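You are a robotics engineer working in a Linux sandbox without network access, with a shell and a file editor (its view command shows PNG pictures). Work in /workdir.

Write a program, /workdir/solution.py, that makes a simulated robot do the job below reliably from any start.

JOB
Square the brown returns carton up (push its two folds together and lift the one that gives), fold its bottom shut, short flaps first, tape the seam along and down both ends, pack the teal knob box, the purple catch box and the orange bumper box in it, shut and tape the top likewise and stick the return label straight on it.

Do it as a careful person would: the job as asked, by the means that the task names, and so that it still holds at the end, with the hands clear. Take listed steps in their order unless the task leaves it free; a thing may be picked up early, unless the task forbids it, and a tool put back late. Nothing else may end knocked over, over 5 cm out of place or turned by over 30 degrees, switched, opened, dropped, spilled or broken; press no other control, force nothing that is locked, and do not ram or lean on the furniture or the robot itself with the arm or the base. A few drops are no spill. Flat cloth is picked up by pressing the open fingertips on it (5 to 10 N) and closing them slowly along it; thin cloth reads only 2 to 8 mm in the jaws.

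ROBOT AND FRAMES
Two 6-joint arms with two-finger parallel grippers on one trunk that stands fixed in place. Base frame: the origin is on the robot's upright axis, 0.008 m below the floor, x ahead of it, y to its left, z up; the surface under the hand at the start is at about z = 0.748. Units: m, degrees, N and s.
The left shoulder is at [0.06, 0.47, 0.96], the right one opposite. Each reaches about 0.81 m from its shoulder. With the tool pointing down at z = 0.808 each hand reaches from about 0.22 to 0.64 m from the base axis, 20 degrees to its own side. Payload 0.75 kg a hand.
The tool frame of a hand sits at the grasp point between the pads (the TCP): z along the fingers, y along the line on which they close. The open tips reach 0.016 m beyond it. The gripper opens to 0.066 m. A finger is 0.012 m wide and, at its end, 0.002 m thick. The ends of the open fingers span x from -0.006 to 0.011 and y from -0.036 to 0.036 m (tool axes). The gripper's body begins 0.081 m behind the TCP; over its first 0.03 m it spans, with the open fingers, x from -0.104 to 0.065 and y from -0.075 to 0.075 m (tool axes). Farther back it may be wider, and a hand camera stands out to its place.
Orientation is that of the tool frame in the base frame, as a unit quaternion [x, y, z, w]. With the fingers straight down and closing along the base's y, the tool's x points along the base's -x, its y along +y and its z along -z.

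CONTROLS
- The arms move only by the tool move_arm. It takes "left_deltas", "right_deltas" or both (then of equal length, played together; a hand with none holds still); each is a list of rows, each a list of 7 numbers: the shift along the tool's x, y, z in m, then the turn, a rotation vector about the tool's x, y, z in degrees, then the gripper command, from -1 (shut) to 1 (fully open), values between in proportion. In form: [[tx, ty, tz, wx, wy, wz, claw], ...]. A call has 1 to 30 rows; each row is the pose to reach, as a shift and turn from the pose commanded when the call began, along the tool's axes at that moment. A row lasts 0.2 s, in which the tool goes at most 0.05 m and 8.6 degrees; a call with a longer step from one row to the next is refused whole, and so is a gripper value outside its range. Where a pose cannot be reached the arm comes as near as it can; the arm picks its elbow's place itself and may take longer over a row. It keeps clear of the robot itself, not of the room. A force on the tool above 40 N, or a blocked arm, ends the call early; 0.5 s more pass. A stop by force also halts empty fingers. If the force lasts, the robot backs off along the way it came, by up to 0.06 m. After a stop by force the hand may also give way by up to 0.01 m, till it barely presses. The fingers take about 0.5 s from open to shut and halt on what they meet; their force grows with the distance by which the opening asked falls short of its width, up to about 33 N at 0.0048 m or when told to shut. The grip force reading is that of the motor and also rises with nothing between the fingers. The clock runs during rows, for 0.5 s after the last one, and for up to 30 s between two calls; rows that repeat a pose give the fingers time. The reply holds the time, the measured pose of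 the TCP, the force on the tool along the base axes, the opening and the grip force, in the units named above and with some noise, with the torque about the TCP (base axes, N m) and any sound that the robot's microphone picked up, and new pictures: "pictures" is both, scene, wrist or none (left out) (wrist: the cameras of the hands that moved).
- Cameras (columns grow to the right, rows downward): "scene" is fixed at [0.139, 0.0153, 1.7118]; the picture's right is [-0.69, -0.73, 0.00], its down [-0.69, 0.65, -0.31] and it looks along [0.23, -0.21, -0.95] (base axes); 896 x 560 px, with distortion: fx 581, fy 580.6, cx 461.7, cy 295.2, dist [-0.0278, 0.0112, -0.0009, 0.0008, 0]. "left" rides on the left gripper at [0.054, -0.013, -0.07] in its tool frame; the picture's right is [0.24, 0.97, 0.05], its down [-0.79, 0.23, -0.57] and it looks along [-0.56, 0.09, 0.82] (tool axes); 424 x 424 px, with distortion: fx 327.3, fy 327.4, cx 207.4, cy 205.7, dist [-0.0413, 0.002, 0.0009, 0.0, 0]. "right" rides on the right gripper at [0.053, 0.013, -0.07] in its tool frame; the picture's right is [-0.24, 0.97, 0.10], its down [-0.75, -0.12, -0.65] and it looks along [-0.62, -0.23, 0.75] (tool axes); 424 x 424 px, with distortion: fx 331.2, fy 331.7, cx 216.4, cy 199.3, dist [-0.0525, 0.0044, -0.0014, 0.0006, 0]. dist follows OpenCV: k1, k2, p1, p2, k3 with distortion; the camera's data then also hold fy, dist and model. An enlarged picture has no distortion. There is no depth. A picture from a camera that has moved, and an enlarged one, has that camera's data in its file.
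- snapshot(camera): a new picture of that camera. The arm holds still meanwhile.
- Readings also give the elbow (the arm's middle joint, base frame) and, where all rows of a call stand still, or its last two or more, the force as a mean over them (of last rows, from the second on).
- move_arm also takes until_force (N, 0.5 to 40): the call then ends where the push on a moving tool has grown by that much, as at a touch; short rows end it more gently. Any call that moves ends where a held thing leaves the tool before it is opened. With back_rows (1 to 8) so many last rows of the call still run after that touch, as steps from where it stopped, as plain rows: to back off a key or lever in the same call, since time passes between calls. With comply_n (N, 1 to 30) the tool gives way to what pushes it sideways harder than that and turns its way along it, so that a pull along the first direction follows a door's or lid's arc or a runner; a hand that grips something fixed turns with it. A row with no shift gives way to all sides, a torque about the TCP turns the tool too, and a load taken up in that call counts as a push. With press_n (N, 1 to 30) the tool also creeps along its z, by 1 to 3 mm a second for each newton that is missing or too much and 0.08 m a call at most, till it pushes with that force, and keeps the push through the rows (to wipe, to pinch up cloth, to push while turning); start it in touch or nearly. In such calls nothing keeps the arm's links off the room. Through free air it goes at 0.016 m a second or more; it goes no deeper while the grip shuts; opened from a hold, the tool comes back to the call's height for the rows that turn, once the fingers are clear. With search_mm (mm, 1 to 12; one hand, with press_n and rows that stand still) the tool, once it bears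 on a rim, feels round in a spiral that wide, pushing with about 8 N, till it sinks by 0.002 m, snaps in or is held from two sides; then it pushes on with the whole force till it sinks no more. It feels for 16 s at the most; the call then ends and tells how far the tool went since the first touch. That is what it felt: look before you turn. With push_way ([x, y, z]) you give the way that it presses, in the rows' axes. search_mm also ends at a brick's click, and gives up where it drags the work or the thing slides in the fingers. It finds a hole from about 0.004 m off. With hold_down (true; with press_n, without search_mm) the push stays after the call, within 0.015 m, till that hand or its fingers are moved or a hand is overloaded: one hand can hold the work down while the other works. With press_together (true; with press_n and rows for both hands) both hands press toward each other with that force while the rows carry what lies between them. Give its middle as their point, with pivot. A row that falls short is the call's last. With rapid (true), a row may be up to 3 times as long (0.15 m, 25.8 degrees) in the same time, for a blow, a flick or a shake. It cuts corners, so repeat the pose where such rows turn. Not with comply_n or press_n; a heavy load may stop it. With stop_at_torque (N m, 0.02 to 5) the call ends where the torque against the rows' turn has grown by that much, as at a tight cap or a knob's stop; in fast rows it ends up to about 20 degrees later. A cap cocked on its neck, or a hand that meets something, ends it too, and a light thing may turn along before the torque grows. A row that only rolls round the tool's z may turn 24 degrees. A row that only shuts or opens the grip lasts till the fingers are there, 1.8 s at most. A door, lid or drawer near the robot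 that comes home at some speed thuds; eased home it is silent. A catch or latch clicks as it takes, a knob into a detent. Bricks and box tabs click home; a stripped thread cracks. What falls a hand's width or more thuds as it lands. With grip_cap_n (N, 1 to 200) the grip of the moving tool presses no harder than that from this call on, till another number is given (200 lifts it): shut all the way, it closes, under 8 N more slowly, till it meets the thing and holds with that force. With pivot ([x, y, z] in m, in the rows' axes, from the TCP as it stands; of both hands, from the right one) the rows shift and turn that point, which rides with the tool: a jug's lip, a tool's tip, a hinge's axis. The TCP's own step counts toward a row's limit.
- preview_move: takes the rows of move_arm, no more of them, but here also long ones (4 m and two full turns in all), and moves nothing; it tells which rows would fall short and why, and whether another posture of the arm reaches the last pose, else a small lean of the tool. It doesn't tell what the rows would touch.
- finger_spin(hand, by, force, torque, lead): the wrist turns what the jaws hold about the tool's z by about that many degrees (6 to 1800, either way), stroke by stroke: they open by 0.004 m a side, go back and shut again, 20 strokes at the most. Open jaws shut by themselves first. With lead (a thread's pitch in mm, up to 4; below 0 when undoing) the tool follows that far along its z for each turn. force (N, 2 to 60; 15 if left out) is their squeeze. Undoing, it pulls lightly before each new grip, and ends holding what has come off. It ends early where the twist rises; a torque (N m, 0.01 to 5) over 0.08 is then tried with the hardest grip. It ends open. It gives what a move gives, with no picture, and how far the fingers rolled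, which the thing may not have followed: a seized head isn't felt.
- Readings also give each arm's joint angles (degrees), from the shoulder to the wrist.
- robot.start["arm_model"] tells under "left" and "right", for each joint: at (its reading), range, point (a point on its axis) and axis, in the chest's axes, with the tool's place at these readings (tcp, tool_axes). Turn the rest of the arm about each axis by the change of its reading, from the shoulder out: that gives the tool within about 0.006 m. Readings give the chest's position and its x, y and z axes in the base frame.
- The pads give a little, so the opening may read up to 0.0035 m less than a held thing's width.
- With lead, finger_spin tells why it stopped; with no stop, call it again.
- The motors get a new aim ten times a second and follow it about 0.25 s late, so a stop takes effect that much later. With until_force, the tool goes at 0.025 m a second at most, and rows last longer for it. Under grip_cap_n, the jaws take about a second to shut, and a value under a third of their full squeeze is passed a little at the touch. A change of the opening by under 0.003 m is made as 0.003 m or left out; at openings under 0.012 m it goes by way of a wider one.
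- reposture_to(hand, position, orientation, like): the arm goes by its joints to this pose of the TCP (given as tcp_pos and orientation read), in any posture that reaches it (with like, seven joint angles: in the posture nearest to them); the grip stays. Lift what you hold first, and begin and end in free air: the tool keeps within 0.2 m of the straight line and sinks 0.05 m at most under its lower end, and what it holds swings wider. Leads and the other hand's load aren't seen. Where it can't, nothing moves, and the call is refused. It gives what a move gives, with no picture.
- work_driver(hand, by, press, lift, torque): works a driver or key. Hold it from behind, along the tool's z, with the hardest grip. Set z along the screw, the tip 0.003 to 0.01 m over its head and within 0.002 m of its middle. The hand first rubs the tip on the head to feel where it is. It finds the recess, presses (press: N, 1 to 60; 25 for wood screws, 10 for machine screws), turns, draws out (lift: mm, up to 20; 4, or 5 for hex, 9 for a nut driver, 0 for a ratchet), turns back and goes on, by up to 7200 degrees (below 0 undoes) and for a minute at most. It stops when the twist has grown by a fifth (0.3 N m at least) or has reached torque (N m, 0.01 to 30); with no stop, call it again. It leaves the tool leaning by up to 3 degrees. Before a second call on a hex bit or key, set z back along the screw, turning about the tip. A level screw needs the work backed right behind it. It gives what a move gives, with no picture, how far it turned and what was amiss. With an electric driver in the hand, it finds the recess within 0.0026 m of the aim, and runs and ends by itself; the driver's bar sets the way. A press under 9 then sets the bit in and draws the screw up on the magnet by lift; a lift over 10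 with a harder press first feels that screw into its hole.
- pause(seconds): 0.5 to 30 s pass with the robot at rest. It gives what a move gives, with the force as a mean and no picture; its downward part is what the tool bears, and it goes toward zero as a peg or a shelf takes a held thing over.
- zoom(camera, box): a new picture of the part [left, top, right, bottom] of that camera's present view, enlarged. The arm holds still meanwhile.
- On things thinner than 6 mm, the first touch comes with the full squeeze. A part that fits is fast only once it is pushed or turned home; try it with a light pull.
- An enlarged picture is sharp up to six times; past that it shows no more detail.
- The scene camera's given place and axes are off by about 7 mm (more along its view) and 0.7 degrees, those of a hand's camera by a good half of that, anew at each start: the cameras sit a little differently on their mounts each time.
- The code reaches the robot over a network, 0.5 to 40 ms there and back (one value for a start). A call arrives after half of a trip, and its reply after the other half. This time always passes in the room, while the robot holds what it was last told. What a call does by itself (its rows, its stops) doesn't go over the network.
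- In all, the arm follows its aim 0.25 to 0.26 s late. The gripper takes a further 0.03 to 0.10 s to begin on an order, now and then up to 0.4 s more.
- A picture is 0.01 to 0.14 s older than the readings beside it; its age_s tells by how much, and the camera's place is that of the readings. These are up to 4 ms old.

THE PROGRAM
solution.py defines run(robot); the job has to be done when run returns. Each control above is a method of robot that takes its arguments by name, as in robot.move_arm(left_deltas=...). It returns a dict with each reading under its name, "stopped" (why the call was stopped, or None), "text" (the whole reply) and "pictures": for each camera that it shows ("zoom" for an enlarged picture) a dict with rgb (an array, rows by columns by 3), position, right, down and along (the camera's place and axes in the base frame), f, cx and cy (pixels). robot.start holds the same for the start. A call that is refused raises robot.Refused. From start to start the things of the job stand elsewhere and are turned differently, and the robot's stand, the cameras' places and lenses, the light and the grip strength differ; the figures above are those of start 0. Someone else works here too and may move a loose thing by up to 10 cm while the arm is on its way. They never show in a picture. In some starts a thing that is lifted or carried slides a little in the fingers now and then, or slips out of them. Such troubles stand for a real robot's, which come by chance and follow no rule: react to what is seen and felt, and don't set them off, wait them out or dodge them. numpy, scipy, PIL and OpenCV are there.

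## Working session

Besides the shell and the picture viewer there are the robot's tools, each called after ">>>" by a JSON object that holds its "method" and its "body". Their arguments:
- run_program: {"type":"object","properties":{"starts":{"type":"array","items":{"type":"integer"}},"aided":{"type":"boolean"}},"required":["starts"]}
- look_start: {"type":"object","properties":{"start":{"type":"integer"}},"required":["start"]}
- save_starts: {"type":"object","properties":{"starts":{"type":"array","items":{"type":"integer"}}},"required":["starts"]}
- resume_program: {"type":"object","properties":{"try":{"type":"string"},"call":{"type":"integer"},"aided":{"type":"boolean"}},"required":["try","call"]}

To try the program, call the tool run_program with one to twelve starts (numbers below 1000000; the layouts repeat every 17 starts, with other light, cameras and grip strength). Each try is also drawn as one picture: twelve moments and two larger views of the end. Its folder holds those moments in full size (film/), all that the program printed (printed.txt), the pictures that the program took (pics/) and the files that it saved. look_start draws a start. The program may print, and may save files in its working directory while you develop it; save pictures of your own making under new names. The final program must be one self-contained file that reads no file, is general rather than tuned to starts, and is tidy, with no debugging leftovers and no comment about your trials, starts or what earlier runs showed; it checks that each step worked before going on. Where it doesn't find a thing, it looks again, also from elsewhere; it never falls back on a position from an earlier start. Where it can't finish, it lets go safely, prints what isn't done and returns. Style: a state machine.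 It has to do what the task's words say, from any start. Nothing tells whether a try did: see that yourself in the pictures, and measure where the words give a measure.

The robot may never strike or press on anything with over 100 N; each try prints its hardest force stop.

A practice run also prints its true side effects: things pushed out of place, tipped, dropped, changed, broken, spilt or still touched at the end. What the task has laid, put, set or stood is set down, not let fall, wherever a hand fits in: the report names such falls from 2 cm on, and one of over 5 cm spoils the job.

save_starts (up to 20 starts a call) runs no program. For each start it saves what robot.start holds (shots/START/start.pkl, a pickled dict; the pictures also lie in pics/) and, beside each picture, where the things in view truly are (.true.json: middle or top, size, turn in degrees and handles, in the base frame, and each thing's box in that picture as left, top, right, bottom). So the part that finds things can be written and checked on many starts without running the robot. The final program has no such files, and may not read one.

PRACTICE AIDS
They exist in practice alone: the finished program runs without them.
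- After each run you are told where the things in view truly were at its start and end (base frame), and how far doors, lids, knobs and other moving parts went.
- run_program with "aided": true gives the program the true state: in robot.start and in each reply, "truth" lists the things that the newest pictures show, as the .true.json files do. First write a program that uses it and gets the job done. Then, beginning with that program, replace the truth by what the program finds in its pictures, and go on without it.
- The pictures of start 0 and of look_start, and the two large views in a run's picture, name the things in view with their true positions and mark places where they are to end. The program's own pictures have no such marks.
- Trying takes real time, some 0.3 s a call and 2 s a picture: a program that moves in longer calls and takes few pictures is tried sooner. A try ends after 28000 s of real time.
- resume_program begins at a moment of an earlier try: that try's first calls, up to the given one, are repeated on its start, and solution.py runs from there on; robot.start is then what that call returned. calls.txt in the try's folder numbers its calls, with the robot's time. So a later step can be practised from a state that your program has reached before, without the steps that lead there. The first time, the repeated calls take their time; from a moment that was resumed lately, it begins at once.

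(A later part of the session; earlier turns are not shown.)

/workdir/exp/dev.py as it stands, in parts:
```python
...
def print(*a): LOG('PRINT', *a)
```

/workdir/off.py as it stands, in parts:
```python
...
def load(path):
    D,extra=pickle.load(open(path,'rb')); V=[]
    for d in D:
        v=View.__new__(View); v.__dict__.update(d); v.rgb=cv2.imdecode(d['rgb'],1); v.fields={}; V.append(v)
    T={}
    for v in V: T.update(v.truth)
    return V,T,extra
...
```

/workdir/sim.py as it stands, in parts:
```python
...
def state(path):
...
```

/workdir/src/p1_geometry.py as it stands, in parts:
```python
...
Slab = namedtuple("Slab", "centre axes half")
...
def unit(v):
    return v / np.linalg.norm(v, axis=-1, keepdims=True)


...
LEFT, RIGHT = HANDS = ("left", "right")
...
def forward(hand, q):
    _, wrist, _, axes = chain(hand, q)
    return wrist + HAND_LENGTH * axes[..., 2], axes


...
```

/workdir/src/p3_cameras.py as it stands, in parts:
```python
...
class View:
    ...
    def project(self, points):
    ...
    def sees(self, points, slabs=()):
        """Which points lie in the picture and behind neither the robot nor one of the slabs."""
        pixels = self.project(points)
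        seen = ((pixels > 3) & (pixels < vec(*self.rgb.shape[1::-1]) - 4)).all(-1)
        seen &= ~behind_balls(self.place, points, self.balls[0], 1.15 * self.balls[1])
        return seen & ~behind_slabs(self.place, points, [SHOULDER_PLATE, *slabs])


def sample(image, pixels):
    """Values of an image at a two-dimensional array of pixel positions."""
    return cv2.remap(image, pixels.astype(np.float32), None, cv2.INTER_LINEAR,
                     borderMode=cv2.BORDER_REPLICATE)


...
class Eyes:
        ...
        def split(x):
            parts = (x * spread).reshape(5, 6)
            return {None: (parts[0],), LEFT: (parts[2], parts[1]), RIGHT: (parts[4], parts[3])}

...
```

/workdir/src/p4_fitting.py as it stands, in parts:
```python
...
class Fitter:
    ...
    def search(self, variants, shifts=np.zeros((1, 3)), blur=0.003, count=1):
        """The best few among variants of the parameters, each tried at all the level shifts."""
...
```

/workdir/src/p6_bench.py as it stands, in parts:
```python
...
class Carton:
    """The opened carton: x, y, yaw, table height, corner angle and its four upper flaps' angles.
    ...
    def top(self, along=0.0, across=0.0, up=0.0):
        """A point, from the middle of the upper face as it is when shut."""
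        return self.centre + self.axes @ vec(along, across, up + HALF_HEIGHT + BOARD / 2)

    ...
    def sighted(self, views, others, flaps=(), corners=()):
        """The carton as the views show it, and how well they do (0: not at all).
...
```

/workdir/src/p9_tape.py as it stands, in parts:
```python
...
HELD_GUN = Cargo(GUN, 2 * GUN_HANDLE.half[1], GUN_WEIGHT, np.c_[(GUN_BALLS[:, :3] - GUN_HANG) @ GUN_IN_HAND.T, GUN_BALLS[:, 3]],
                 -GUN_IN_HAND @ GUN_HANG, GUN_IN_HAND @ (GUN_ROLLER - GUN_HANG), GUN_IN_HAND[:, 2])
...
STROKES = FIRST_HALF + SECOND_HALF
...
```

```bash
cd /workdir; cat src/p7_carton.py src/p8_boxes.py
```

```text
# ---------------------------------------------------------------- opening the carton

SHEET = Slab(HALF_WIDTH * X, np.eye(3), vec(HALF_WIDTH + HALF_LENGTH, HALF_HEIGHT + FLAP, 0.015))
LEFT_OF_SHEET = Slab(-HALF_LENGTH * X, np.eye(3), vec(0.046, HALF_HEIGHT + FLAP, 0.045))
FLAT_CORNER = 2
# Corner angles with the force between the folds; then with the push on the upper fold, along and down.
SQUEEZE = [(2, 3), (2, 16), (8, 16), (18, 14), (30, 11), (45, 8), (60, 6.5), (72, 6), (80, 6)]
OVERFOLD = [(82, 6, 17), (95, 4, 16), (105, 2.5, 12), (115, 2, 9), (125, 2, 7), (136, 2.5, 6)]
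EASE_OFF = [(120, 2, 2), (105, 1.5, 1), (90, 0, 0), (78, 0, 0)]


def folds(params, corner):
    """The lying carton's low left fold and its right one, at a corner angle."""
    origin, axes = pose_of(params)
    low = origin + axes @ vec(-HALF_LENGTH, 0, BOARD)
    return low, low + 2 * axes @ vec(HALF_LENGTH + HALF_WIDTH * cos(corner), 0, HALF_WIDTH * sin(corner))


def slid(params, by):
    return np.r_[params[:2] + by[:2], params[2:]]


def squeeze_path(hand, params, start, offset, swing, pitch):
    """Down beside a fold, then against it and along with it as the carton opens from a corner angle."""
    along, across = heading(params[2]), heading(params[2] + 90)
    reach = np.linalg.norm((folds(params, start)[1] - SHOULDER[RIGHT])[:2])
    path = []
    for corner, force in SQUEEZE:
        corner = max(corner, start)
        low, high = folds(params, corner)
        push = min(force, MOST_LAG * JOINT_STIFFNESS[0] / reach ** 2) * unit(high - low)
        if hand == LEFT:
            place = low + offset * across - (0.006 + BOARD * sin(corner)) * along - 0.0025 * Z
            path.append(Waypoint(place, aim(params[2] + swing, pitch, -90), SHUT, 0.6 * push * (1, 1, 0) - min(1.5 * force, 9) * Z))
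        else:
            axes = aim(params[2] + 180 + swing, np.interp(corner, (10, 80), (pitch, 74)))
            path.append(Waypoint(high + offset * across + 0.003 * axes[:, 0], axes, -0.4, -push))
    beside = moved(path[0], 0.006 * along if hand == RIGHT else 0.003 * Z - 0.001 * along)
    return [moved(beside, 0.1 * Z), moved(beside, 0.03 * Z), beside] + path


def best_squeeze(mover, params, corner, ignore=()):
    """Paths for both hands with the flat carton at a place, and how easy they are."""
    styles = {LEFT: itertools.product((0, -0.02, 0.02), (0, 15), (52, 57, 62, 45)),
              RIGHT: itertools.product((0, -0.02, 0.02), (0,), (62, 70, 78))}
    paths, eases = {}, {}
    for hand in HANDS:
        paths[hand], eases[hand] = easiest(
            (squeeze_path(hand, params, corner, *style) for style in styles[hand]),
            lambda path: mover.ease(hand, path[2::3], (FLAT, CARTON, TABLE, *ignore)))
    return paths, min(eases.values())


def opening_room(mover, params):
    """The space on the table that must be free of boxes for the carton to be opened at a place."""
    (paths, ease), (free_paths, free_ease) = (best_squeeze(mover, params, FLAT_CORNER, ignore) for ignore in ((), BOXES))
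    hand = (paths if ease >= min(free_ease, 0.4) else free_paths)[LEFT][3]
    origin, axes = pose_of(params)
    balls = zip(*arm_balls(LEFT, inverse(LEFT, hand.place, hand.axes), SHUT))
    return ([placed(slab, origin, axes) for slab in (SHEET, LEFT_OF_SHEET)]
            + [Slab(centre, axes, np.full(3, radius)) for centre, radius in balls if centre[2] - radius < origin[2] + 0.05])


def place_to_open(bench):
    """The flat carton's parameters at the nearest place where both hands get at its folds."""
    params = bench.things[FLAT].params

    def at(slab, by):
        return [placed(slab, *pose_of(slid(params, by)))]

    def slide_ease(by):
        rooms = [bench.room(at(SHEET, share * by), FIXTURES) for share in (0, 0.5, 1)]
        free = params[0] + by[0] > bench.edge + 0.09 and min(rooms) >= min(rooms[0], 0.006)
        return 1 if free or not by.any() else -9

    def pinch_ease(by):
        tube, standing = (Carton(posture, np.r_[slid(params, by)[:4], 90, 0, 0, 0, 0]) for posture in (LYING, BOTTOM_UP))
        return easiest(PINCH_STYLES[::3], lambda style: bench.mover.ease(
            style[0], pinch_path(tube, standing, *style[1:])[:4], (FLAT, *BOXES)))[1] + 0.3

    shifts = [length * heading(way) for length in (0.015, 0.03, 0.05, 0.07, 0.1, 0.13) for way in range(270, -90, -20)]
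    return slid(params, easiest(
        [NOUGHT] + shifts, slide_ease, lambda by: bench.room(at(LEFT_OF_SHEET, by), FIXTURES) / 0.01 - 0.7,
        lambda by: best_squeeze(bench.mover, slid(params, by), FLAT_CORNER, BOXES)[1],
        lambda by: bench.box_ease(opening_room(bench.mover, slid(params, by))), pinch_ease)[0])


def drag_flat(bench, goal):
    """The open right fingertips press on the flat carton and slide it."""
    flat = bench.things[FLAT]

    def drag_path(pitch):
        origin, axes = flat.pose
        by = pose_of(goal)[0] - origin
        place = origin + axes @ vec(HALF_WIDTH, 0, FOLD_HEIGHT + BOARD)
        down = Waypoint(place, aim(bearing(RIGHT, place), pitch), OPEN, -8 * Z)
        return [moved(down, 0.1 * Z), moved(down, 0.005 * Z), down, down._replace(force=3 * unit(by) - 8 * Z),
                Waypoint(place + by, down.axes, OPEN, 3 * unit(by) - 8 * Z), moved(down, by), moved(down, by + 0.06 * Z)]

    bench.mover.go(0.06, **bench.approach(FLAT, lambda: {RIGHT: easiest(
        map(drag_path, (80, 90, 100, 65)), lambda path: bench.mover.ease(RIGHT, path, (FLAT, TABLE)))[0]}))
    flat.params = goal
    bench.note(FLAT)


def pop_open(bench, higher):
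    """Pushes the two folds together and lifts the right one until the carton stands nearly square.

    The right fingertips must meet their fold at just its height, or by so much `higher`.
    """
    mover = bench.mover
    name = CARTON if CARTON in bench.things else FLAT

    def plan():
        params = bench.things[name].params
        return best_squeeze(mover, params, params[4] if name == CARTON else FLAT_CORNER)[0]

    def go(speed, part):
        mover.go(speed, **{hand: path[part] for hand, path in paths.items()})
        TRACE(mover, bench, True)
        return mover.closing_in()

    paths = bench.approach(name, plan)
    bench.rivals = [Carton(LYING, np.r_[bench.things[name].params[:4], 88, 0, 0, 0, 0])]
    height = paths[RIGHT][3].place[2] + higher
    for _ in range(4):
        go(0.07, slice(1, 3))
        go(0.02, slice(3, 4))
        miss = mover.true_pose(RIGHT)[0][2] - height
        LOG("  miss", miss)
        if abs(miss) < 0.0008:
            break
        paths[RIGHT][2:5] = [waypoint._replace(place=waypoint.place - 0.8 * miss * Z) for waypoint in paths[RIGHT][2:5]]
        go(0.04, slice(2, 3))
    squeezed = go(0.04, slice(4, 5))
    require(squeezed < 0.02, "a finger has slipped over its fold")
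    require(-0.007 < go(0.04, slice(5, 8)) - squeezed < 0.02, "the carton has not opened")
    bench.note(CARTON, bench.rivals.pop())
    go(0.05, slice(8, None))


def overfold(bench):
    """With the right fingers in the upper fold, bends the creases on so far that they spring back to square."""
    mover = bench.mover
    carton, start = bench.things[CARTON], mover.arms[RIGHT].waypoint

    def held(corner, push, down):
        by = folds(carton.params, corner)[1] - folds(carton.params, SQUEEZE[-1][0])[1]
        return Waypoint(start.place + by, start.axes, start.claw, -push * carton.along - down * Z)

    mover.go(right=[held(*OVERFOLD[0])])
    mover.go(left=[moved(mover.arms[LEFT].waypoint, up * Z - back * carton.along)
                   for up, back in ((0.01, 0.004), (0.07, 0.03), (0.15, 0.14))])
    TRACE(mover, bench, True)
    for step in OVERFOLD[1:]:
        mover.go(0.05, right=[held(*step)])
        TRACE(mover, bench, step[0] in (105, 136))
    mover.wait(20)
    mover.go(0.05, right=[held(*step) for step in EASE_OFF])
    mover.shift(right=0.05 * Z + 0.02 * carton.along)
    bench.look(CARTON, step_back=True, corners=range(20, 110, 5))


# ---------------------------------------------------------------- carrying and turning it

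SLIDE_FORCE, CLAMP_FORCE, CLAMP_OPENING = 6, 10, 0.056
END_STYLES = {LEFT: [(azimuth, pitch, sense) for pitch in (50, 30) for azimuth in (-60, -85, -40) for sense in (1, -1)],
              RIGHT: [(azimuth, pitch, sense) for pitch in (35, 45, 25, 60) for azimuth in (90, 115) for sense in (1, -1)]}
PINCH_STYLES = [(hand, slant, sense, on_way) for hand, slants in ((RIGHT, (15, 25, 0, 40, 52)), (LEFT, (-55, -40)))
                for slant in slants for sense in (-1, 1) for on_way in (0.5, 1, 0)]


def pinch_path(carton, goal, slant, sense, on_way, side=LEFT_SIDE):
    """The way of a hand that takes the carton by a long flap, lifts it, swings it up if it lies, and sets it down."""
    hinge, axes = carton.hinge(side)
    fingers = carton.axes @ vec(-sin(slant), 0, -cos(slant))
    hand, dipped = (frame(fingers - dip * Z, sense * axes[:, 0]) for dip in (0, 0.3 * (carton.posture == LYING)))
    pinch = hinge + (FLAP - 0.022) * axes[:, 2] - hand @ PAD_MIDDLE
    stations = [(0, carton.centre[2] + 0.055, 0), (on_way / 2, goal.centre[2] + 0.03, 0.05)]
    stations += [(on_way, goal.centre[2] + 0.05, share) for share in (0.1, 0.3, 0.5, 0.7, 0.9)]
    stations += [(1, goal.centre[2] + up, share) for up, share in ((0.045, 0.92), (0.008, 0.95), (0, 1))]
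    path = [Waypoint(pinch - back * dipped[:, 2] + up * Z, dipped, 0.2)
            for back, up in ((0.034 / cos(slant), 0.04), (0.034 / cos(slant), -0.004), (0, 0.002))]
    for way, height, share in stations:
        centre, yaw = carton.toward(goal, way, height)
        turned = turn(2, yaw - carton.yaw) @ to_matrix(share * (goal.posture - carton.posture) * carton.along)
        path.append(Waypoint(centre + turned @ (pinch - carton.centre), turned @ hand, SHUT))
    return path + [moved(path[-1], 0.036 * Z)._replace(claw=0.2)]


def best_pinch(mover, carton, goal, ignore=()):
    sides = [LEFT_SIDE] if carton.posture == LYING else [side for side in LONG_FLAPS if carton.flaps[side] < UNFOLDED]
    (hand, path), ease = easiest(((hand, pinch_path(carton, goal, *style, side)) for hand, *style in PINCH_STYLES for side in sides),
                                 lambda way: mover.ease(*way, (FLAT, CARTON, *ignore)))
    return {hand: path}, ease


def standing_ease(bench, carton):
    """Rates a place for the carton by its distance from the table's edge and from what must stay where it is."""
    return min((carton.centre[0] - bench.edge - 0.08) / 0.04, bench.room([carton.footprint()], FIXTURES) / 0.02)


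def nearest_stand(bench, near, posture, yaws, room, *eases):
    """The carton standing at a free place, as near to another (x, y, yaw) as the work there allows.

    For a place, `yaws` gives the ways to turn it, `room` the slabs that the work takes up and `eases` how easy it is.
    """
    grid = itertools.product(np.arange(0.3, 0.56, 0.015), np.arange(-0.29, -0.05, 0.015))
    spots = [near] + [vec(x, y, yaw) for x, y in grid for yaw in yaws(vec(x, y, 0))]
    spots.sort(key=lambda spot: np.linalg.norm((spot - near) / (1, 1, 500)))
    stand, rating = easiest((Carton(posture, vec(*spot, bench.table, 90, 0, 0, 0, 0)) for spot in spots),
                            functools.partial(standing_ease, bench), lambda carton: bench.box_ease(room(carton)), *eases)
    LOG("spot", stand.params[:3], rating)
    require(rating > 0, "there is no good place for the carton")
    return stand


def next_stand(bench, goal):
    """The goal if one hand can carry the carton there, else a place on the way."""
    def ease(carton, stand):
        return best_pinch(bench.mover, carton, stand, BOXES)[1]

    carton = bench.things[CARTON]
    LOG("pinch", ease(carton, goal))
    if ease(carton, goal) > (0.45 if carton.posture == LYING else 0.1):
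        return goal
    return nearest_stand(bench, goal.params[:3], goal.posture, lambda _: (-50, -80), lambda stand: [stand.footprint()],
                         functools.partial(ease, carton), lambda stand: ease(stand, goal) + 0.4)


def carry_by_flap(bench, goal):
    """Stands the open carton at a place with one hand; between two, the bare tube would fold up."""
    mover = bench.mover
    (hand, path), = bench.approach(CARTON, lambda: best_pinch(mover, bench.things[CARTON], goal)[0]).items()
    mover.go(0.07, **{hand: path[1:3]})
    mover.grip(hand, SHUT, grip_cap_n=200)
    bench.rivals = [goal.with_params(np.r_[goal.params[:5], bench.things[CARTON].flaps])]
    bench.lift(hand, Cargo(CARTON, BOARD, 0, NO_BALLS), 0.05)
    mover.go(0.1, **{hand: path[3:-1]})
    mover.check_hold(hand)
    mover.grip(hand, path[-1].claw)
    mover.arms[hand].cargo = EMPTY
    bench.note(CARTON, bench.rivals[0])
    mover.go(**{hand: path[-1:]})
    bench.look(CARTON, step_back=True)
    bench.rivals = []


def fingers_on(point, inward, wish, sense):
    """The pose of shut fingers on a face, leaning from `inward` toward the direction wished for.

    Their tips hold best with the whole edge on the face, so they lean about that edge.
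    """
    edge = unit(np.cross(inward, wish))
    along = to_matrix(45 * edge) @ inward
    axes = frame(along, sense * np.cross(along, edge))
    return point - axes @ PAD_MIDDLE, axes


def on_end_wall(hand, centre, yaw, force, azimuth, pitch, sense):
    inward = heading(yaw + 180 * (hand == RIGHT))
    pose = fingers_on(centre - (END_FACE + 0.002) * inward, inward, aim(azimuth, pitch)[:, 2], sense)
    return Waypoint(*pose, SHUT, force * inward)


def in_and_out(path):
    """A path on which a hand bears on a wall, with the way up to the wall and away from it."""
    first, last = (moved(waypoint, -0.02 * unit(waypoint.force)) for waypoint in (path[0], path[-1]))
    return [moved(first, 0.07 * Z - 0.02 * unit(path[0].force)), first, moved(path[0], NOUGHT), *path,
            moved(path[-1], NOUGHT), moved(last, 0.01 * Z), moved(last, 0.06 * Z - 0.01 * unit(path[-1].force))]


def sliding_path(hand, style, carton, goal):
    """The way of a hand that bears on an end wall while the carton is slid over the table."""
    return in_and_out([on_end_wall(hand, *carton.toward(goal, share, carton.centre[2]), SLIDE_FORCE, *style)
                       for share in (0, 0.5, 1)])


def turning_path(hand, style, carton):
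    """The way of a hand that bears on an end wall while the carton is lifted, turned over and set down.

    The shut right fingers are a pivot. The open left ones drive the roll; they hold only when about square to the wall.
    """
    foot = carton.params[[0, 1, 3]]
    stations = [(carton.centre[2] - foot[2], 0, 0, force) for force in (3, 7, CLAMP_FORCE)]
    stations += [(0.175, share, 0, CLAMP_FORCE) for share in np.linspace(0, 1, 9)]
    stations += [(HALF_HEIGHT + up, 1, dip, CLAMP_FORCE) for up, dip in ((0.047, 0), (0.004, 20))]
    path = []
    for height, share, dip, force in stations:
        if hand == RIGHT:
            path.append(on_end_wall(hand, foot + height * Z, carton.yaw, force, *style))
        else:
            axes = aim(carton.yaw, dip, 180 * share - 90)
            point = foot + height * Z - (END_FACE + 0.002) * carton.along + CLAMP_OPENING / 2 * (Z + aim(carton.yaw, dip)[:, 0])
            path.append(Waypoint(point - axes @ PAD_MIDDLE, axes, claw_for(CLAMP_OPENING), force * carton.along))
    return in_and_out(path)


def best_pair(mover, way, *cartons, ignore=()):
    """Paths for both hands on the end walls, and how easy they are."""
    paths, eases = {}, {}
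    for hand in HANDS:
        styles = END_STYLES[hand][:1] if hand == LEFT and way is turning_path else END_STYLES[hand]
        paths[hand], eases[hand] = easiest((way(hand, style, *cartons) for style in styles),
                                           lambda path: mover.ease(hand, path, (FLAT, CARTON, *ignore)))
    return paths, min(eases.values())


def sliding_room(carton, goal):
    """The space on the table that the carton sweeps when it is slid."""
    return [carton.with_params(carton.params + share * (goal.params - carton.params)).footprint() for share in (0.5, 1)]


def turning_room(carton):
    """The space on the table that the carton and the hands take up when it is turned over."""
    return [carton.footprint(), Slab(carton.top(-0.065), carton.axes, vec(END_FACE + 0.11, 0.035, 0.2))]


def turning_spot(bench, carton):
    """The carton at the nearest place to which both hands can slide it and where they can turn it over."""
    return nearest_stand(bench, carton.params[:3], BOTTOM_UP, lambda _: (-55, -67, -80),
                         lambda spot: sliding_room(carton, spot) + turning_room(spot),
                         lambda spot: best_pair(bench.mover, turning_path, spot, ignore=BOXES)[1],
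                         lambda spot: best_pair(bench.mover, sliding_path, carton, spot, ignore=BOXES)[1])


def carry_between(bench, paths, checks):
    """Takes the carton between the hands to its last rival, making sure of the hold after some numbers of waypoints."""
    mover = bench.mover

    def go(speed, start, end=None):
        mover.go(speed, **{hand: path[start:end] for hand, path in paths.items()})

    go(0.08, 1, 2)
    go(0.04, 2, 4)
    for hand in HANDS:
        mover.arms[hand].cargo = Cargo(CARTON, mover.opening(hand), 0, NO_BALLS)
    for start, end in zip((4, *checks), checks):
        if mover.closing_in() <= 0.02:
            go(0.07, start, end)
            TRACE(mover, bench, True)
    for hand in HANDS:
        mover.arms[hand].cargo = EMPTY
    require(mover.closing_in() <= 0.02, "the carton has slipped out of the hands")
    bench.note(CARTON, bench.rivals[-1])
    go(0.06, -3)
    bench.look(CARTON, step_back=True)
    bench.rivals = []


def slide(bench, goal):
    """Takes the carton between both hands and slides it to a place."""
    paths = bench.approach(CARTON, lambda: best_pair(bench.mover, sliding_path, bench.things[CARTON], goal)[0])
    carton = bench.things[CARTON]
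    bench.rivals = [carton.with_params(np.r_[goal.params[:3], carton.params[3:]])]
    carry_between(bench, paths, (5, 6))


def turn_over(bench):
    """Takes the carton between both hands and sets it down the other way up."""
    paths = bench.approach(CARTON, lambda: best_pair(bench.mover, turning_path, bench.things[CARTON])[0])
    place = bench.things[CARTON].params[:4]
    bench.rivals = [Carton(LYING, np.r_[place, [90] * 5], taped=True), Carton(UPRIGHT, np.r_[place, 90, 0, 0, 0, 0])]
    carry_between(bench, paths, (6, 7, 11, 15, 17))


# ---------------------------------------------------------------- folding its flaps

UNFOLDED, HALF_FOLDED, FOLDED = 10, 38, 83  # least angles at which a flap rests once it is bent, folded and creased


def fold_path(carton, side, tilt, roll):
    """The shut fingertips press on a flap's edge, draw it inward along its arc and let it rise again.

    Fingers that must be tilted outward to reach the edge are set upright on the way.
    """
    hinge, axes = carton.hinge(side)
    out, start = axes[:, 0], min(carton.flaps[side], 60)

    def on_edge(angle):
        hand = aim(azimuth_of(out), 90 - np.interp(angle, (0, 50), (tilt, min(tilt, 0))), roll)
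        tip = hinge + axes @ turn(1, -angle) @ vec(BOARD / 2, 0, FLAP) + np.interp(angle, (35, 80), (0, 0.003)) * out
        force = -np.interp(angle, (20, 60), (11, 4.2)) * Z - np.interp(angle - start, (0, 10, 35), (0, 2.5, 0)) * out
        return Waypoint(tip - hand @ PAD_MIDDLE, hand, SHUT, force)

    path = [on_edge(angle) for angle in np.linspace(start, 98 if side in SHORT_FLAPS else 95, 10)]
    return [moved(path[0], 0.025 * Z), moved(path[0], 0.005 * Z), *path,
            *(moved(on_edge(angle), up * Z) for angle, up in ((70, 0), (50, 0.002), (45, 0.035)))]


def crease_path(carton, side, lean):
    """The open fingers go down astride an end wall, along its flap's arc, and pinch the flap against it."""
    hinge, axes = carton.hinge(side)
    out = axes[:, 0]
    hand = frame(0.27 * out + lean * carton.across - Z, -carton.along)
    middle = hinge - 0.014 * out + 0.025 * carton.across
    return [Waypoint(middle + height * Z + outward * out, hand, claw) for height, outward, claw in
            ((0.1, 0.016, OPEN), (0.046, 0.016, OPEN), (0.026, 0.005, OPEN), (0.005, 0.001, OPEN), (-0.02, 0, OPEN),
             (-0.03, 0, 0.4), (-0.038, 0.003, 0.1))]


def best_fold(mover, carton, side):
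    paths = (fold_path(carton, side, tilt, roll) for tilt in (0, -6, 6, -12, 10, 14, 18, 22) for roll in (180, 0))
    return easiest(paths, lambda path: mover.ease(RIGHT, path[::2], (FLAT, CARTON)) + 0.15)


def fold_flap(bench, side):
    mover = bench.mover
    path = bench.approach(CARTON, lambda: {RIGHT: best_fold(mover, bench.things[CARTON], side)[0]})[RIGHT]
    mover.go(0.05, 2, right=path[:2])
    LOG("  hover", mover.error(RIGHT), path[0].axes[2, 2])
    path = [waypoint._replace(place=waypoint.place - 0.8 * mover.error(RIGHT)) for waypoint in path]
    mover.go(0.05, 2, right=path[1:3])
    TRACE(mover, bench, True, bench.things[CARTON].top())
    require(mover.error(RIGHT)[2] > -0.007 or bench.things[CARTON].flaps[side] > 5, "the fingers have missed a flap's edge")
    for part in (path[3:6], path[6:12], path[12:]):
        mover.go(0.05, 2, right=part)
        TRACE(mover, bench, True, bench.things[CARTON].top())
    bench.note(CARTON, bench.things[CARTON].with_flaps([side], 48))
    require(bench.look(CARTON, step_back=True, flaps=[side]).flaps[side] >= HALF_FOLDED, "a flap has sprung back")


def crease_flap(bench, side):
    mover = bench.mover
    path = bench.approach(CARTON, lambda: {RIGHT: easiest(
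        (crease_path(bench.things[CARTON], side, lean) for lean in (0.2, 0.35)),
        lambda path: mover.ease(RIGHT, path, [CARTON]))[0]})[RIGHT]
    mover.go(0.05, 0, right=path)
    with contextlib.suppress(Setback):  # the robot takes the flap's giving way for a lost hold
        mover.grip(RIGHT, -0.35, 4)
    mover.wait(1.5)
    TRACE(mover, bench, True, path[0].place)
    mover.grip(RIGHT, path[-2].claw, 1)
    mover.go(0.05, right=path[-2::-1])
    bench.note(CARTON, bench.things[CARTON].with_flaps([side], 92))
    require(bench.look(CARTON, step_back=True, flaps=[side]).flaps[side] >= FOLDED, "a short flap has sprung back")


# ---------------------------------------------------------------- moving and packing the boxes

# A hold on a box: the hand's azimuth from the box's length, its pitch and its lean to the side.
TABLE_HOLDS = [(end, pitch, sway) for sway in (0, 9, -9) for pitch in (90, 70, 55) for end in (0, 180)]
PACKING_HOLDS = [(0, 65, 0), (180, 65, 0)]
SLOT_OFFSET = 0.031
HAND_ROOM = 0.05  # between the carton and a box, for that to be picked up


def box_waypoint(box, hold, params=None):
    """The open hand astride a box, a little beyond its middle if it leans."""
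    body, = box.model(box.params if params is None else params).slabs
    end, pitch, sway = hold
    local = (body.half[0] - 0.032) * (pitch < 70) * heading(end) + (body.half[2] - 0.015) * Z
    return Waypoint(body.centre + body.axes @ local, body.axes @ aim(end, pitch) @ turn(0, sway), OPEN)


def box_path(box, hold, height, params=None, claw=OPEN):
    astride = box_waypoint(box, hold, params)._replace(claw=claw)
    return [moved(astride, height * Z), moved(astride, 0.03 * Z), astride]


def hold_ease(mover, hand, box, hold, params=None):
    astride = box_waypoint(box, hold, params)
    return min(mover.ease(hand, [astride], (box.name, TABLE, FLAT, "unknown")) + 0.3,
               mover.ease(hand, [moved(astride, 0.02 * Z), moved(astride, 0.08 * Z)], (box.name,)))


def pick_box(bench, hand, box, choose_hold):
    """Grips a box and lifts it just clear of the others."""
    mover = bench.mover
    bench.approach(box.name, lambda: {hand: box_path(box, choose_hold(), 0.06)})
    hold = choose_hold()
    require(hold_ease(mover, hand, box, hold) > -0.1, f"the {box.name} has come to lie out of the {hand} hand's reach")
    astride, (body,) = box_waypoint(box, hold), box.slabs
    mover.go(0.05, 2, **{hand: [moved(astride, 0.03 * Z), astride]})
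    mover.grip(hand, SHUT, 6, grip_cap_n=14)
    centres = body.centre + np.outer((-0.6, 0, 0.6), body.half[0] * body.axes[:, 0])
    local = (centres - astride.place) @ astride.axes
    box.hold = hold
    bench.lift(hand, Cargo(box.name, 2 * body.half[1], 1, np.c_[local, [0.03] * 3], local[1]), 0.048)


def set_box_down(bench, hand, box, params, clear):
    """Lowers the held box from a height to where `params` have it, and rises again."""
    mover = bench.mover
    width = 2 * box.slabs[0].half[1]
    down = box_waypoint(box, box.hold, params)._replace(claw=SHUT)
    mover.check_hold(hand)
    mover.go(0.06, 2, **{hand: [moved(down, clear * Z), down]})
    TRACE(mover, bench, True, down.place)
    mover.grip(hand, claw_for(width + 0.01), 3, grip_cap_n=200)
    mover.arms[hand].cargo, box.params = EMPTY, params
    bench.note(box.name)
    mover.shift(0.08, **{hand: clear * Z})


def free_spot(bench, box, suits):
    """The nearest free spot for a box that `suits` rates as good, the hand to take it there, and how easy that is."""
    mover = bench.mover
    neighbours = bench.others(box.name, GUN) + [grown(slab, 0.04) for slab in bench.things[GUN].slabs]
    pick_ease = {(hand, hold): hold_ease(mover, hand, box, hold) for hold in TABLE_HOLDS for hand in HANDS}
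    ways = [way for way, ease in pick_ease.items() if ease > min(max(pick_ease.values()) - 0.3, 0.4)]

    def best_way(params):
        return easiest(ways, lambda way: hold_ease(mover, way[0], box, way[1], params))

    def room(params):
        origin, axes = pose_of(params)
        points = origin + level_grid((-1, -1), (1.1, 1.1), 1, 0.4).reshape(-1, 3) * box.slabs[0].half @ axes.T
        inside = min(cv2.pointPolygonTest(bench.own_area, (float(x), float(y)), True) for x, y, _ in points[::5])
        return min(1 + inside / 0.03, (points[:, 0].min() - bench.edge) / 0.01,
                   min(distance_to(slab, np.vstack([points, points + 0.06 * Z])).min() for slab in neighbours) / 0.012)

    spots = level_grid((-0.21, -0.45), (0.28, 0.22), 0, 0.015).reshape(-1, 3)
    moves = sorted(((*spot[:2], by, 0, 0) for spot in spots for by in range(-90, 91, 30)),
                   key=lambda move: math.hypot(move[0], move[1], move[2] / 2000))
    goal, ease = easiest((box.params + move for move in moves), room, suits, lambda params: best_way(params)[1])
    return goal, best_way(goal)[0][0], ease


def shift_box(bench, box, suits):
    """Moves a box to the nearest free spot that `suits` rates as good."""
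    mover = bench.mover
    goal, hand, ease = free_spot(bench, box, suits)
    LOG("shift", box.name, goal - box.params, ease, [hand])
    require(ease > 0.1, f"there is no free spot for the {box.name}")
    pick_box(bench, hand, box, lambda: easiest(TABLE_HOLDS, lambda hold: hold_ease(mover, hand, box, hold),
                                               lambda hold: hold_ease(mover, hand, box, hold, goal))[0])
    mover.travel(**{hand: box_path(box, box.hold, 0.048, goal, SHUT)})
    set_box_down(bench, hand, box, goal, 0.048)


def clear_boxes(bench, slabs, names=BOXES):
    """Moves every box named that reaches into the slabs out of them, if possible to either side of the work."""
    for name in names:
        box = bench.things[name]

        def suits(params):
            gap = min(distance_to(slab, box.model(params).points).min() for slab in slabs)
            return min(0.3 + gap / 0.02, 0.4 if -0.37 < params[1] < -0.04 else 1)

        if name in bench.mover.obstacles and suits(box.params) < 0.3:
            shift_box(bench, box, suits)


def put_box_back(bench, hand):
    box = bench.things[bench.mover.arms[hand].cargo.name]
    bench.mover.travel(**{hand: box_path(box, box.hold, 0.048, claw=SHUT)})
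    set_box_down(bench, hand, box, box.params, 0.048)


def slot_for(bench, box, hold):
    """Where a box goes: the first two across the carton's floor, the third on top of them."""
    carton = bench.things[CARTON]
    along = {TEAL: -SLOT_OFFSET, PURPLE: SLOT_OFFSET, ORANGE: 0}[box.name]
    floor = bench.table + 2 * BOARD + 0.003 + (box.name == ORANGE) * 2 * bench.things[TEAL].slabs[0].half[2]
    middle = carton.top(along, HALF_WIDTH - 0.009 - box.slabs[0].half[0])
    return vec(*middle[:2], carton.yaw + 90 - hold[0], floor, box.params[4])


def pack_box(bench, box):
    mover = bench.mover

    def best_hold(params=None):
        return easiest(PACKING_HOLDS, lambda hold: hold_ease(mover, RIGHT, box, hold, params))

    def handy(params=None):
        return best_hold(params)[1]

    if handy() < 0.5:
        if free_spot(bench, box, handy)[2] < 0.25:
            later = BOXES[BOXES.index(box.name) + 1:]
            in_the_way = {name: mover.obstacles.pop(name) for name in later}
            body, = box.model(free_spot(bench, box, handy)[0]).slabs
            mover.obstacles.update(in_the_way)
            clear_boxes(bench, [grown(body, 0.015)], later)
        shift_box(bench, box, handy)
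    pick_box(bench, RIGHT, box, lambda: best_hold()[0])
    hold = box.hold
    clear = bench.things[CARTON].top(up=FLAP + 0.025)[2] - slot_for(bench, box, hold)[3]
    bench.approach(CARTON, lambda: {RIGHT: box_path(box, hold, clear, slot_for(bench, box, hold), SHUT)})
    set_box_down(bench, RIGHT, box, slot_for(bench, box, hold), clear)
```

```bash
cd /workdir; cat TT; ./TT '08[0-6]*' 2>&1 | cut -c1-260 | tail -40
```

```text
#!/usr/bin/env python3
# TT glob : one line per taping pass: stroke start>end (true roller mm; walls: up, seam: along), across, opening, rips
import re,glob,sys
for d in sorted(glob.glob('runs/'+sys.argv[1])):
    o=[];R=[]
    for l in open(d+'/log.txt'):
        if 'STATE TAPE' in l: o.append(f'\n{d[5:].replace("start","")}@{l[1:].split()[0]}')
        if m:=re.search(r'ROL (\S+) d (\S+) lean(\S+) \S+ w(\S+)',l): R.append((eval(m[1]),int(m[3]),m[4]))
        if 'snap' in l and '!!' in l: o.append('s')
        if m:=re.search(r'\] bare (\[.*?\])',l):
            if not o[-1].startswith('bare'): o.append('')
            o[-1]='bare'+m[1].replace(', ','')
        if (m:=re.search(r'\] rips (\d+)',l)) and len(R)>1:
            a,b=R[-2:]; wall=abs(a[0][0])>118; k=2*wall; o.append(f"{('FW' if a[0][0]>0 else 'NW') if wall else 'fs' if a[1]<25 else 'ns'} {a[0][k]}>{b[0][k]},{b[0][1]}{' w'+a[2] if wall else ''} r{m[1]};"); R=[]
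    print(*o,end='')
080_0@178 FW -50>16,10 w23.1 r4; fs 91>21,-1 r4; s ns 23>-120,1 r2; 
080_0@217 s ns 25>-121,4 r8; s NW -21>-70,-8 w23.7 r2;
080_10@221 FW -59>3,0 w22.8 r1; s 
080_10@243 FW -61>1,2 w22.3 r1; s 
080_10@265 FW -61>-2,2 w22.3 r3; s FW -47>-39,-10 w21.9 r2; s FW -27>12,-4 w22.1 r3; s
080_13@215 FW -60>9,5 w22.8 r3; fs 99>35,2 r4; ns 38>-98,5 r7; s NW -10>-54,-8 w21.8 r3;
080_14@226 FW -47>20,10 w24.1 r2; fs 93>24,-1 r5; s ns 27>-106,3 r1; 
080_14@267 s ns 34>-102,4 r8; NW -32>-82,-17 w25.2 r1; s 
080_14@518 s FW -59>8,1 w24.4 r3; fs 100>31,-5 r5; ns 33>-103,-2 r7; NW -34>-83,-32 w25.2 r1; s
080_7@227 FW -60>8,8 w23.5 r2; fs 102>36,0 r5; ns 35>-99,5 r9; s NW -9>-57,-12 w22.6 r3; 
080_7@484 s FW -56>7,2 w24.1 r4; fs 100>31,-2 r4; ns 31>-99,-3 r7; s ns -95>-62,-14 r1;
080_8@183 FW -59>8,3 w23.4 r3; fs 100>29,-3 r4; ns 28>-106,2 r7; s NW -20>-69,-7 w23.2 r2; 
080_8@498 s s FW -56>8,7 w23.5 r5; fs 101>30,0 r4; ns 30>-105,0 r7; s s NW -16>-66,-7 w23.2 r4;
081_10@256 
081_10@265 
081_10@274 
081_10@283 
081_10@292
081_13@227 FW -56>0,12 w22.4 r1; s FW -60>-2,9 w22.4 r1; fs 95>32,2 r5; ns 29>-130,4 r7; s NW -8>-57,-5 w22.4 r3; bare[0] 
081_13@320 s FW -58>-1,5 w22.4 r2; s bare[0] 
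081_13@375 FW -59>-1,10 w22.4 r1; s FW -61>-2,8 w22.4 r2; s bare[0] 
081_13@439 FW -58>-1,5 w22.4 r1; s FW -60>-2,5 w22.4 r2; s bare[0] 
081_13@503 FW -59>0,8 w22.4 r0; FW -60>-2,7 w22.4 r1; s bare[0]
081_15@212 FW -45>15,5 w22.6 r4; s fs 91>23,-7 r2; ns 22>-128,-5 r7; NW 4>4,-1 w22.1 r0; s ns -89>-61,-24 r0; bare[133] 
081_15@308 fs 96>28,10 r5; ns 30>-105,14 r7; s NW -15>-65,5 w22.9 r3; bare[]
081_5@274 FW -47>16,8 w23.1 r4; fs 85>19,-5 r4; ns 20>-136,-3 r7; s s ns -86>-57,-3 r2; bare[33] 
081_5@359 s ns -83>-55,-6 r4; s bare[33] 
081_5@417 s ns -84>-54,-4 r4; s bare[33] 
081_5@475 s ns -83>-55,-6 r4; s bare[33] 
081_5@533 s ns -84>-55,-3 r4; s bare[3]
086_10@235 FW -39>15,4 w22.8 r5; fs 100>30,1 r2; ns 23>-125,-5 r8; s ns -64>-36,23 r1; s bare[00233] 
086_10@323 FW -53>-10,7 w22.8 r3; fs 106>38,-3 r4; ns 39>-99,10 r9; s NW -22>-60,-31 w23.7 r1; bare[003]
086_3@193 FW -49>0,12 w23.4 r3; fs 97>31,0 r5; ns 28>-104,-13 r6; s NW -20>-62,-2 w24.3 r0; s NW -31>-72,-25 w25.5 r1; bare[123] 
086_3@300 fs 88>26,-5 r4; ns 31>-104,-10 r7; NW -24>-69,-4 w24.5 r2; s bare[1] 
086_3@379 fs 94>29,-3 r5; s bare[] 
086_3@667 FW -45>7,-2 w23.9 r4; fs 94>28,-8 r4; ns 25>-126,-10 r7; NW -16>-61,-21 w24.7 r1; s bare[123] 
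086_3@752 fs 98>28,-1 r5; ns 29>-100,-1 r7; s NW -33>-73,-28 w25.8 r2; bare[2] 
086_3@831 ns 27>-102,0 r8; s bare[2] 
086_3@887 ns 30>-101,-2 r8; s bare[2] 
086_3@945 ns 25>-104,8 r8; s bare[2]
```

```bash
cd /workdir; cat > /tmp/d.py <<'E'
import re,glob,sys
for d in sorted(glob.glob('runs/08[016]*')):
    o=[]
    for l in open(d+'/log.txt'):
        if 'STATE TAPE' in l:
            if len(o)>=8: print(*o)
            o=[f'{d[5:].replace("start","")}@{l[1:].split()[0]}']
        if m:=re.search(r'ROL (\S+) d (\S+) lean(\S+) \S+ w(\S+)',l):
            r,dd=eval(m[1]),eval(m[2]); o.append(f"u{r[2]}:{dd[0]},{dd[2]}/{m[3]}/{m[4][1:]}")
    if len(o)>=8: print(*o)
E
python3 /tmp/d.py
```

```text
080_13@215 u-60:20,-2/6/2.8 u9:24,-2/8/3.1 u12:1,0/9/1.8 u12:2,0/11/1.8 u12:10,3/41/1.8 u11:8,3/52/1.8 u-10:4,0/57/1.8 u-54:4,1/58/1.8
080_14@518 u-59:32,-2/7/4.4 u8:32,-1/8/4.4 u11:0,0/9/2.0 u12:1,1/9/2.0 u12:5,3/41/2.0 u12:5,5/53/2.0 u-34:-29,-34/48/5.2 u-83:-33,-37/47/5.8
080_7@227 u-60:27,-3/6/3.5 u8:28,-1/8/3.7 u11:3,0/9/1.8 u12:3,1/10/1.8 u11:7,2/40/1.8 u12:10,6/52/1.9 u-9:4,-1/56/2.6 u-57:0,-3/56/2.9
080_7@484 u-56:29,-2/7/4.1 u7:31,-1/8/4.3 u11:2,0/9/1.8 u11:0,1/9/1.8 u12:5,4/41/1.9 u11:7,8/53/2.1 u12:-1,-5/61/2.4 u11:11,29/77/4.0
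080_8@183 u-59:24,-1/5/3.4 u8:27,-1/7/3.4 u12:-1,2/8/1.8 u11:1,2/9/1.8 u10:-1,1/39/1.8 u11:2,4/51/1.8 u-20:-15,-17/52/3.2 u-69:-17,-20/52/3.5
080_8@498 u-56:23,-1/6/3.5 u8:26,0/8/3.7 u12:1,1/9/1.8 u12:0,2/9/1.8 u11:1,2/40/1.8 u12:2,4/52/1.8 u-16:-16,-16/53/3.2 u-66:-18,-19/53/3.7
081_13@227 u-56:27,-2/3/2.4 u0:31,-1/5/2.4 u-60:24,-3/4/2.4 u-2:31,-4/6/2.8 u12:-1,0/9/1.8 u12:-1,-1/11/1.8 u12:2,3/42/1.8 u-6:-4,-2/47/1.8 u-8:-14,-11/55/2.4 u-57:-15,-13/55/2.4
081_15@212 u-45:14,4/4/2.6 u15:-3,5/-2/1.6 u12:-3,5/8/1.6 u11:-3,4/9/1.6 u11:-3,-1/39/1.6 u-2:-2,-1/47/1.6 u4:-12,-12/56/2.1 u4:-14,8/70/2.1 u12:-12,-6/62/1.8 u12:1,17/75/2.6
081_5@274 u-47:15,3/5/3.1 u16:-8,7/-4/1.7 u12:-8,7/7/1.7 u11:-9,6/8/1.7 u11:-7,3/40/1.7 u-13:-9,0/46/1.7 u12:-7,2/63/1.6 u11:3,22/76/3.1
086_10@235 u-39:25,4/5/2.8 u15:7,7/-3/1.6 u12:4,7/7/1.6 u12:4,6/8/1.6 u12:2,5/37/1.6 u-2:2,6/47/1.6 u16:-3,-1/59/1.9 u12:6,14/71/2.1
086_10@323 u-53:24,0/5/2.8 u-10:28,-1/7/3.0 u12:9,1/10/1.9 u12:6,2/10/1.9 u12:10,5/42/1.9 u11:12,9/54/2.3 u-22:-59,-17/46/3.7 u-60:-67,-16/47/4.4
086_3@193 u-49:26,6/6/3.4 u0:25,6/7/3.4 u12:-1,9/8/1.9 u11:-1,8/9/1.9 u11:1,8/41/1.9 u10:8,15/55/2.6 u-20:-24,-21/51/4.3 u-62:-22,-21/52/4.3 u-31:-43,-28/45/5.5 u-72:-44,-28/46/5.8
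086_3@667 u-45:28,2/7/3.9 u7:29,1/8/4.1 u13:0,3/9/1.9 u12:1,2/10/1.9 u11:1,2/39/1.9 u-8:0,1/47/1.9 u-16:-27,-25/49/4.7 u-61:-27,-26/50/4.7
```

```bash
cd /workdir; W=170 ./F 10 262 285; cat > /tmp/k.py <<'E'
import sys,json; sys.path.insert(0,'/workdir')
from sim import *
import glob
run=sys.argv[1]; a,b=int(sys.argv[3]),int(sys.argv[4])
job=state(f'runs/{run}/state_{sys.argv[2]}.pkl'); m=job.mover; c=job.carton; arm=m.arms[RIGHT]
for l in open(f'runs/{run}/kp.txt'):
    h,qc,qr,f,mo,n=json.loads(l)
    if h=='right' and a<=n<=b:
        def P(q):
            p,ax=forward(RIGHT,np.array(q)+arm.offset); return ((p+ax@HELD_GUN.nose-c.top())@c.axes*1000).round()
        print(n,'cmd',P(qc),'read',P(qr),(np.array(f)@c.axes).round(),np.array(qr).round())
E
python3 /tmp/k.py 086_start10 235 262 280
```

```text
268  'rip'}
268   bear (.001 .001 -.002)
269 T [-2,0,-2] [-2,-1,-1] ROL [23,-12,12] d [2,-6,5] lean37 t91 w21.6 | BB=90 FB=90 LB=93 LW=88 RB=92 [.383 -.226 .873] y-39
270  'rip rip rip rip'}
271  'rip rip rip'}
272 T [-2,0,-2] [-4,2,-6] ROL [-125,-5,-2] d [2,-3,6] lean47 t92 w21.6 | BB=90 FB=90 LB=93 LW=88 RB=92 [.383 -.226 .873] y-39
273 rips 8
276  'snap'}
276   bear (.008 -.000 0)
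277   bear (.009 .000 0)
278   bear (.010 .001 0)
279   bear (.008 -.000 0)
280 T [-2,0,-2] [21,-18,17] ROL [-64,9,16] d [-3,1,-1] lean59 t91 w21.9 | BB=90 FB=90 LB=93 LW=88 RB=92 [.383 -.227 .873] y-39
282 T [-2,0,-2] [23,-15,25] ROL [-36,23,12] d [6,5,14] lean71 t89 w22.1 | BB=90 FB=90 LB=93 LW=88 RB=92 [.383 -.227 .873] y-39
283  'rip'}
283 rips 1
284 == RETURN_GUN
285  'snap'}

265 cmd [27.  4. 48.] read [23. -0. 40.] [ 3. -8. -9.] [ 62.  -7. 104. 122. -43.  24.]
266 cmd [27.  4. 48.] read [23.  0. 40.] [ 3. -9. -9.] [ 62.  -7. 104. 122. -43.  24.]
267 cmd [34.  2. 24.] read [27. -1. 21.] [ 0. -1.  1.] [ 61.  -7. 107. 120. -40.  27.]
268 cmd [ 19. -10.  -5.] read [21. -6.  7.] [-0.  2.  6.] [ 61.  -7. 108. 121. -41.  29.]
271 cmd [-126.    7.   -3.] read [-127.    2.   -8.] [ 7. -7. -6.] [ 89.  11.  94. 108. -67.  47.]
273 cmd [-109.    6.   46.] read [-112.    2.   36.] [ 8. -8. -6.] [ 91.  13.  91. 105. -71.  39.]
274 cmd [-143.    6.    6.] read [-144.    4.    2.] [-1.  1. -1.] [ 94.  19.  89. 104. -74.  43.]
275 cmd [-109.    5.   16.] read [-118.    2.    2.] [-11.   9.  -4.] [ 92.  16.  95. 102. -71.  45.]
276 cmd [-75.  -8.  28.] read [-78.  -9.  16.] [-3.  5. -4.] [ 89.  16.  95. 101. -73.  42.]
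277 cmd [-70.  -0.  28.] read [-74.  -5.  15.] [-3.  3. -4.] [ 88.  16.  95. 101. -72.  42.]
278 cmd [-64.   6.  28.] read [-67.  -0.  15.] [ 3. -5. -6.] [ 87.  16.  95. 101. -71.  41.]
279 cmd [-58.  16.  27.] read [-61.  10.  16.] [ 6. -9. -4.] [ 86.  16.  94. 101. -70.  40.]
```

```bash
cd /workdir; cat off.py | head -30; cat > /tmp/tp.py <<'E'
import sys,json,re,glob; sys.path.insert(0,'/workdir')
from off import *
for d in ['runs/081_start5','runs/081_start15','runs/081_start13','runs/086_start3','runs/086_start10']:
    calls=[int(m[1]) for l in open(d+'/log.txt') if (m:=re.match(r'\[(\d+) \d+\] bare',l))]
    for n in calls[:1]+calls[12:13]:
        views,truth,ex=load(f'{d}/look_{n:03d}_carton.pkl')
        c=Carton(ex['posture'],ex['thing'],True); c,_=c.sighted(views,[Slab(*s) for s in ex['others']])
        print(d[5:],n)
        for v in views:
            o=[]
            for s in STROKES:
                for along,up in s.spots[::1 if len(s.spots)==2 else 2]:
                    spot=c.top(along,0,up)
                    pts=spot+np.multiply.outer([(-0.013,-0.006,0.006,0.013),(-0.055,-0.043,0.043,0.055)],c.across)
                    seen=v.sees(pts,c.slabs)
                    if not seen.any(1).all() or unit(v.place-spot)@(Z if up>0 else np.sign(along)*c.along)<0.3: o.append('-'); continue
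                    t=np.log(sample(v.rgb,v.project(pts))+10.)
                    a,b=(np.median(x[s_],axis=0) for x,s_ in zip(t,seen)); e=a-b
                    o.append(f'{(e[0]-e[2])*10:.0f}/{e.mean()*10:.0f}')
                o.append('|')
            print('  ',*o)
E
python3 /tmp/tp.py 2>&1 | grep -v carton
```

```text
import glob,pickle,types,os,sys,time
for _f in sorted(glob.glob('/workdir/src/p[0-9]*.py')): exec(compile(open(_f).read(),_f,'exec'))
np.set_printoptions(precision=3,suppress=True,linewidth=200)
def LOG(*a): pass
def load(path):
    D,extra=pickle.load(open(path,'rb')); V=[]
    for d in D:
        v=View.__new__(View); v.__dict__.update(d); v.rgb=cv2.imdecode(d['rgb'],1); v.fields={}; V.append(v)
    T={}
    for v in V: T.update(v.truth)
    return V,T,extra
def fake(V):
    m=Mover(types.SimpleNamespace(start=None))
    for a in m.arms.values(): a.q=np.zeros(6)
    e=Eyes.__new__(Eyes); e.mover=m; e.mount=np.zeros(6); e.overview=V[-1]; return m,e
def true_table(T):
    o=[T[k]['centre'][2]-d for k,d in(('c',.00175),('c back wall',.0108),('return label',.0751)) if k in T]+[T[k]['foot_top_z'][0] for k in T if 'box' in k]
    return np.mean(o)
def draw(v,outs,size=450,pad=20,others=()):
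    P=np.vstack([trace(v,o,others)[1] for o in outs]+[np.zeros((0,2))])
    if len(P)<3: return np.zeros((size,size,3),np.uint8)
    c=(P.min(0)+P.max(0))/2; k=size/(np.ptp(P,axis=0).max()+2*pad); M=np.array([[k,0,size/2-k*c[0]],[0,k,size/2-k*c[1]]]); im=cv2.warpAffine(v.rgb[...,::-1],M,(size,size),flags=cv2.INTER_CUBIC)
    for p in P: cv2.circle(im,tuple(np.round((M@[*p,1])*4).astype(int)),5,(255,60,0),-1,cv2.LINE_AA,2)
    return im
def sheet(ims,cols,name='/workdir/v/a.jpg'):
    ims=ims+[ims[0]*0]*(-len(ims)%cols); cv2.imwrite(name,np.vstack([np.hstack(ims[i:i+cols]) for i in range(0,len(ims),cols)]))
def best_views(V,o,n): return sorted(V,key=lambda v:-v.sees(o.points).mean()**2*pixels_per_metre(v,o))[:n]
def SPOT(*a): pass
081_start5 331
   - - | 3/-1 3/-1 5/-1 | 6/-2 8/-3 9/-3 | - - |
   - - | 0/3 8/-3 8/-3 | 9/-3 10/-4 8/-3 | -0/0 -0/-0 |
   12/-4 11/-4 | 3/-1 4/-1 6/-2 | 8/-2 7/-2 - | - - |
081_start5 563
   - - | 3/-1 3/-1 5/-1 | 6/-2 8/-3 9/-3 | - - |
   - - | -1/4 8/-3 8/-3 | 9/-3 11/-4 8/-3 | 13/-4 0/0 |
   12/-4 11/-4 | 3/-1 4/-1 6/-2 | 7/-2 - - | - - |
081_start15 280
   - - | -2/2 0/-0 1/1 | 2/0 5/-1 7/-2 | - - |
   - - | 5/-2 0/-0 9/-3 | 9/-3 7/-3 2/0 | -0/-1 1/1 |
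   12/-4 9/-3 | 5/-2 0/-0 - | - - - | - - |
081_start13 292
   - - | 12/-4 11/-4 11/-4 | 11/-4 11/-4 12/-5 | - - |
   - - | -0/3 4/-1 6/-2 | 7/-2 9/-3 12/-4 | 14/-5 13/-5 |
   0/-0 19/-7 | 2/-1 2/-1 4/-2 | 5/-2 8/-3 - | - - |
081_start13 539
   - - | 12/-4 11/-4 11/-4 | 11/-4 11/-4 12/-5 | - - |
   - - | -0/3 3/-1 5/-2 | 6/-2 9/-3 11/-4 | 15/-5 15/-6 |
   0/-0 18/-7 | 3/-1 2/-1 4/-1 | 5/-2 8/-3 - | - - |
086_start3 272
   - - | -4/3 -4/3 -2/2 | -1/1 1/-0 4/-2 | - - |
   - - | -0/1 2/-1 5/-2 | 6/-2 7/-3 6/-2 | -0/1 6/-5 |
   11/-4 10/-4 | 2/-0 6/-2 8/-3 | 9/-3 9/-4 - | - - |
086_start3 813
   - - | -3/2 -4/3 -4/3 | -4/3 - 0/0 | - - |
   - - | 2/-1 -3/2 0/0 | 3/-1 - 7/-3 | 4/1 4/-2 |
   8/-3 8/-3 | 3/-1 4/-1 7/-3 | - - - | - - |
086_start10 295
   - - | 7/-3 9/-4 9/-4 | - - - | - - |
   - - | 4/-1 -1/1 -4/3 | -4/3 -3/3 2/-0 | 1/-4 1/-4 |
   - - | 8/-3 6/-2 - | - - - | - - |
```

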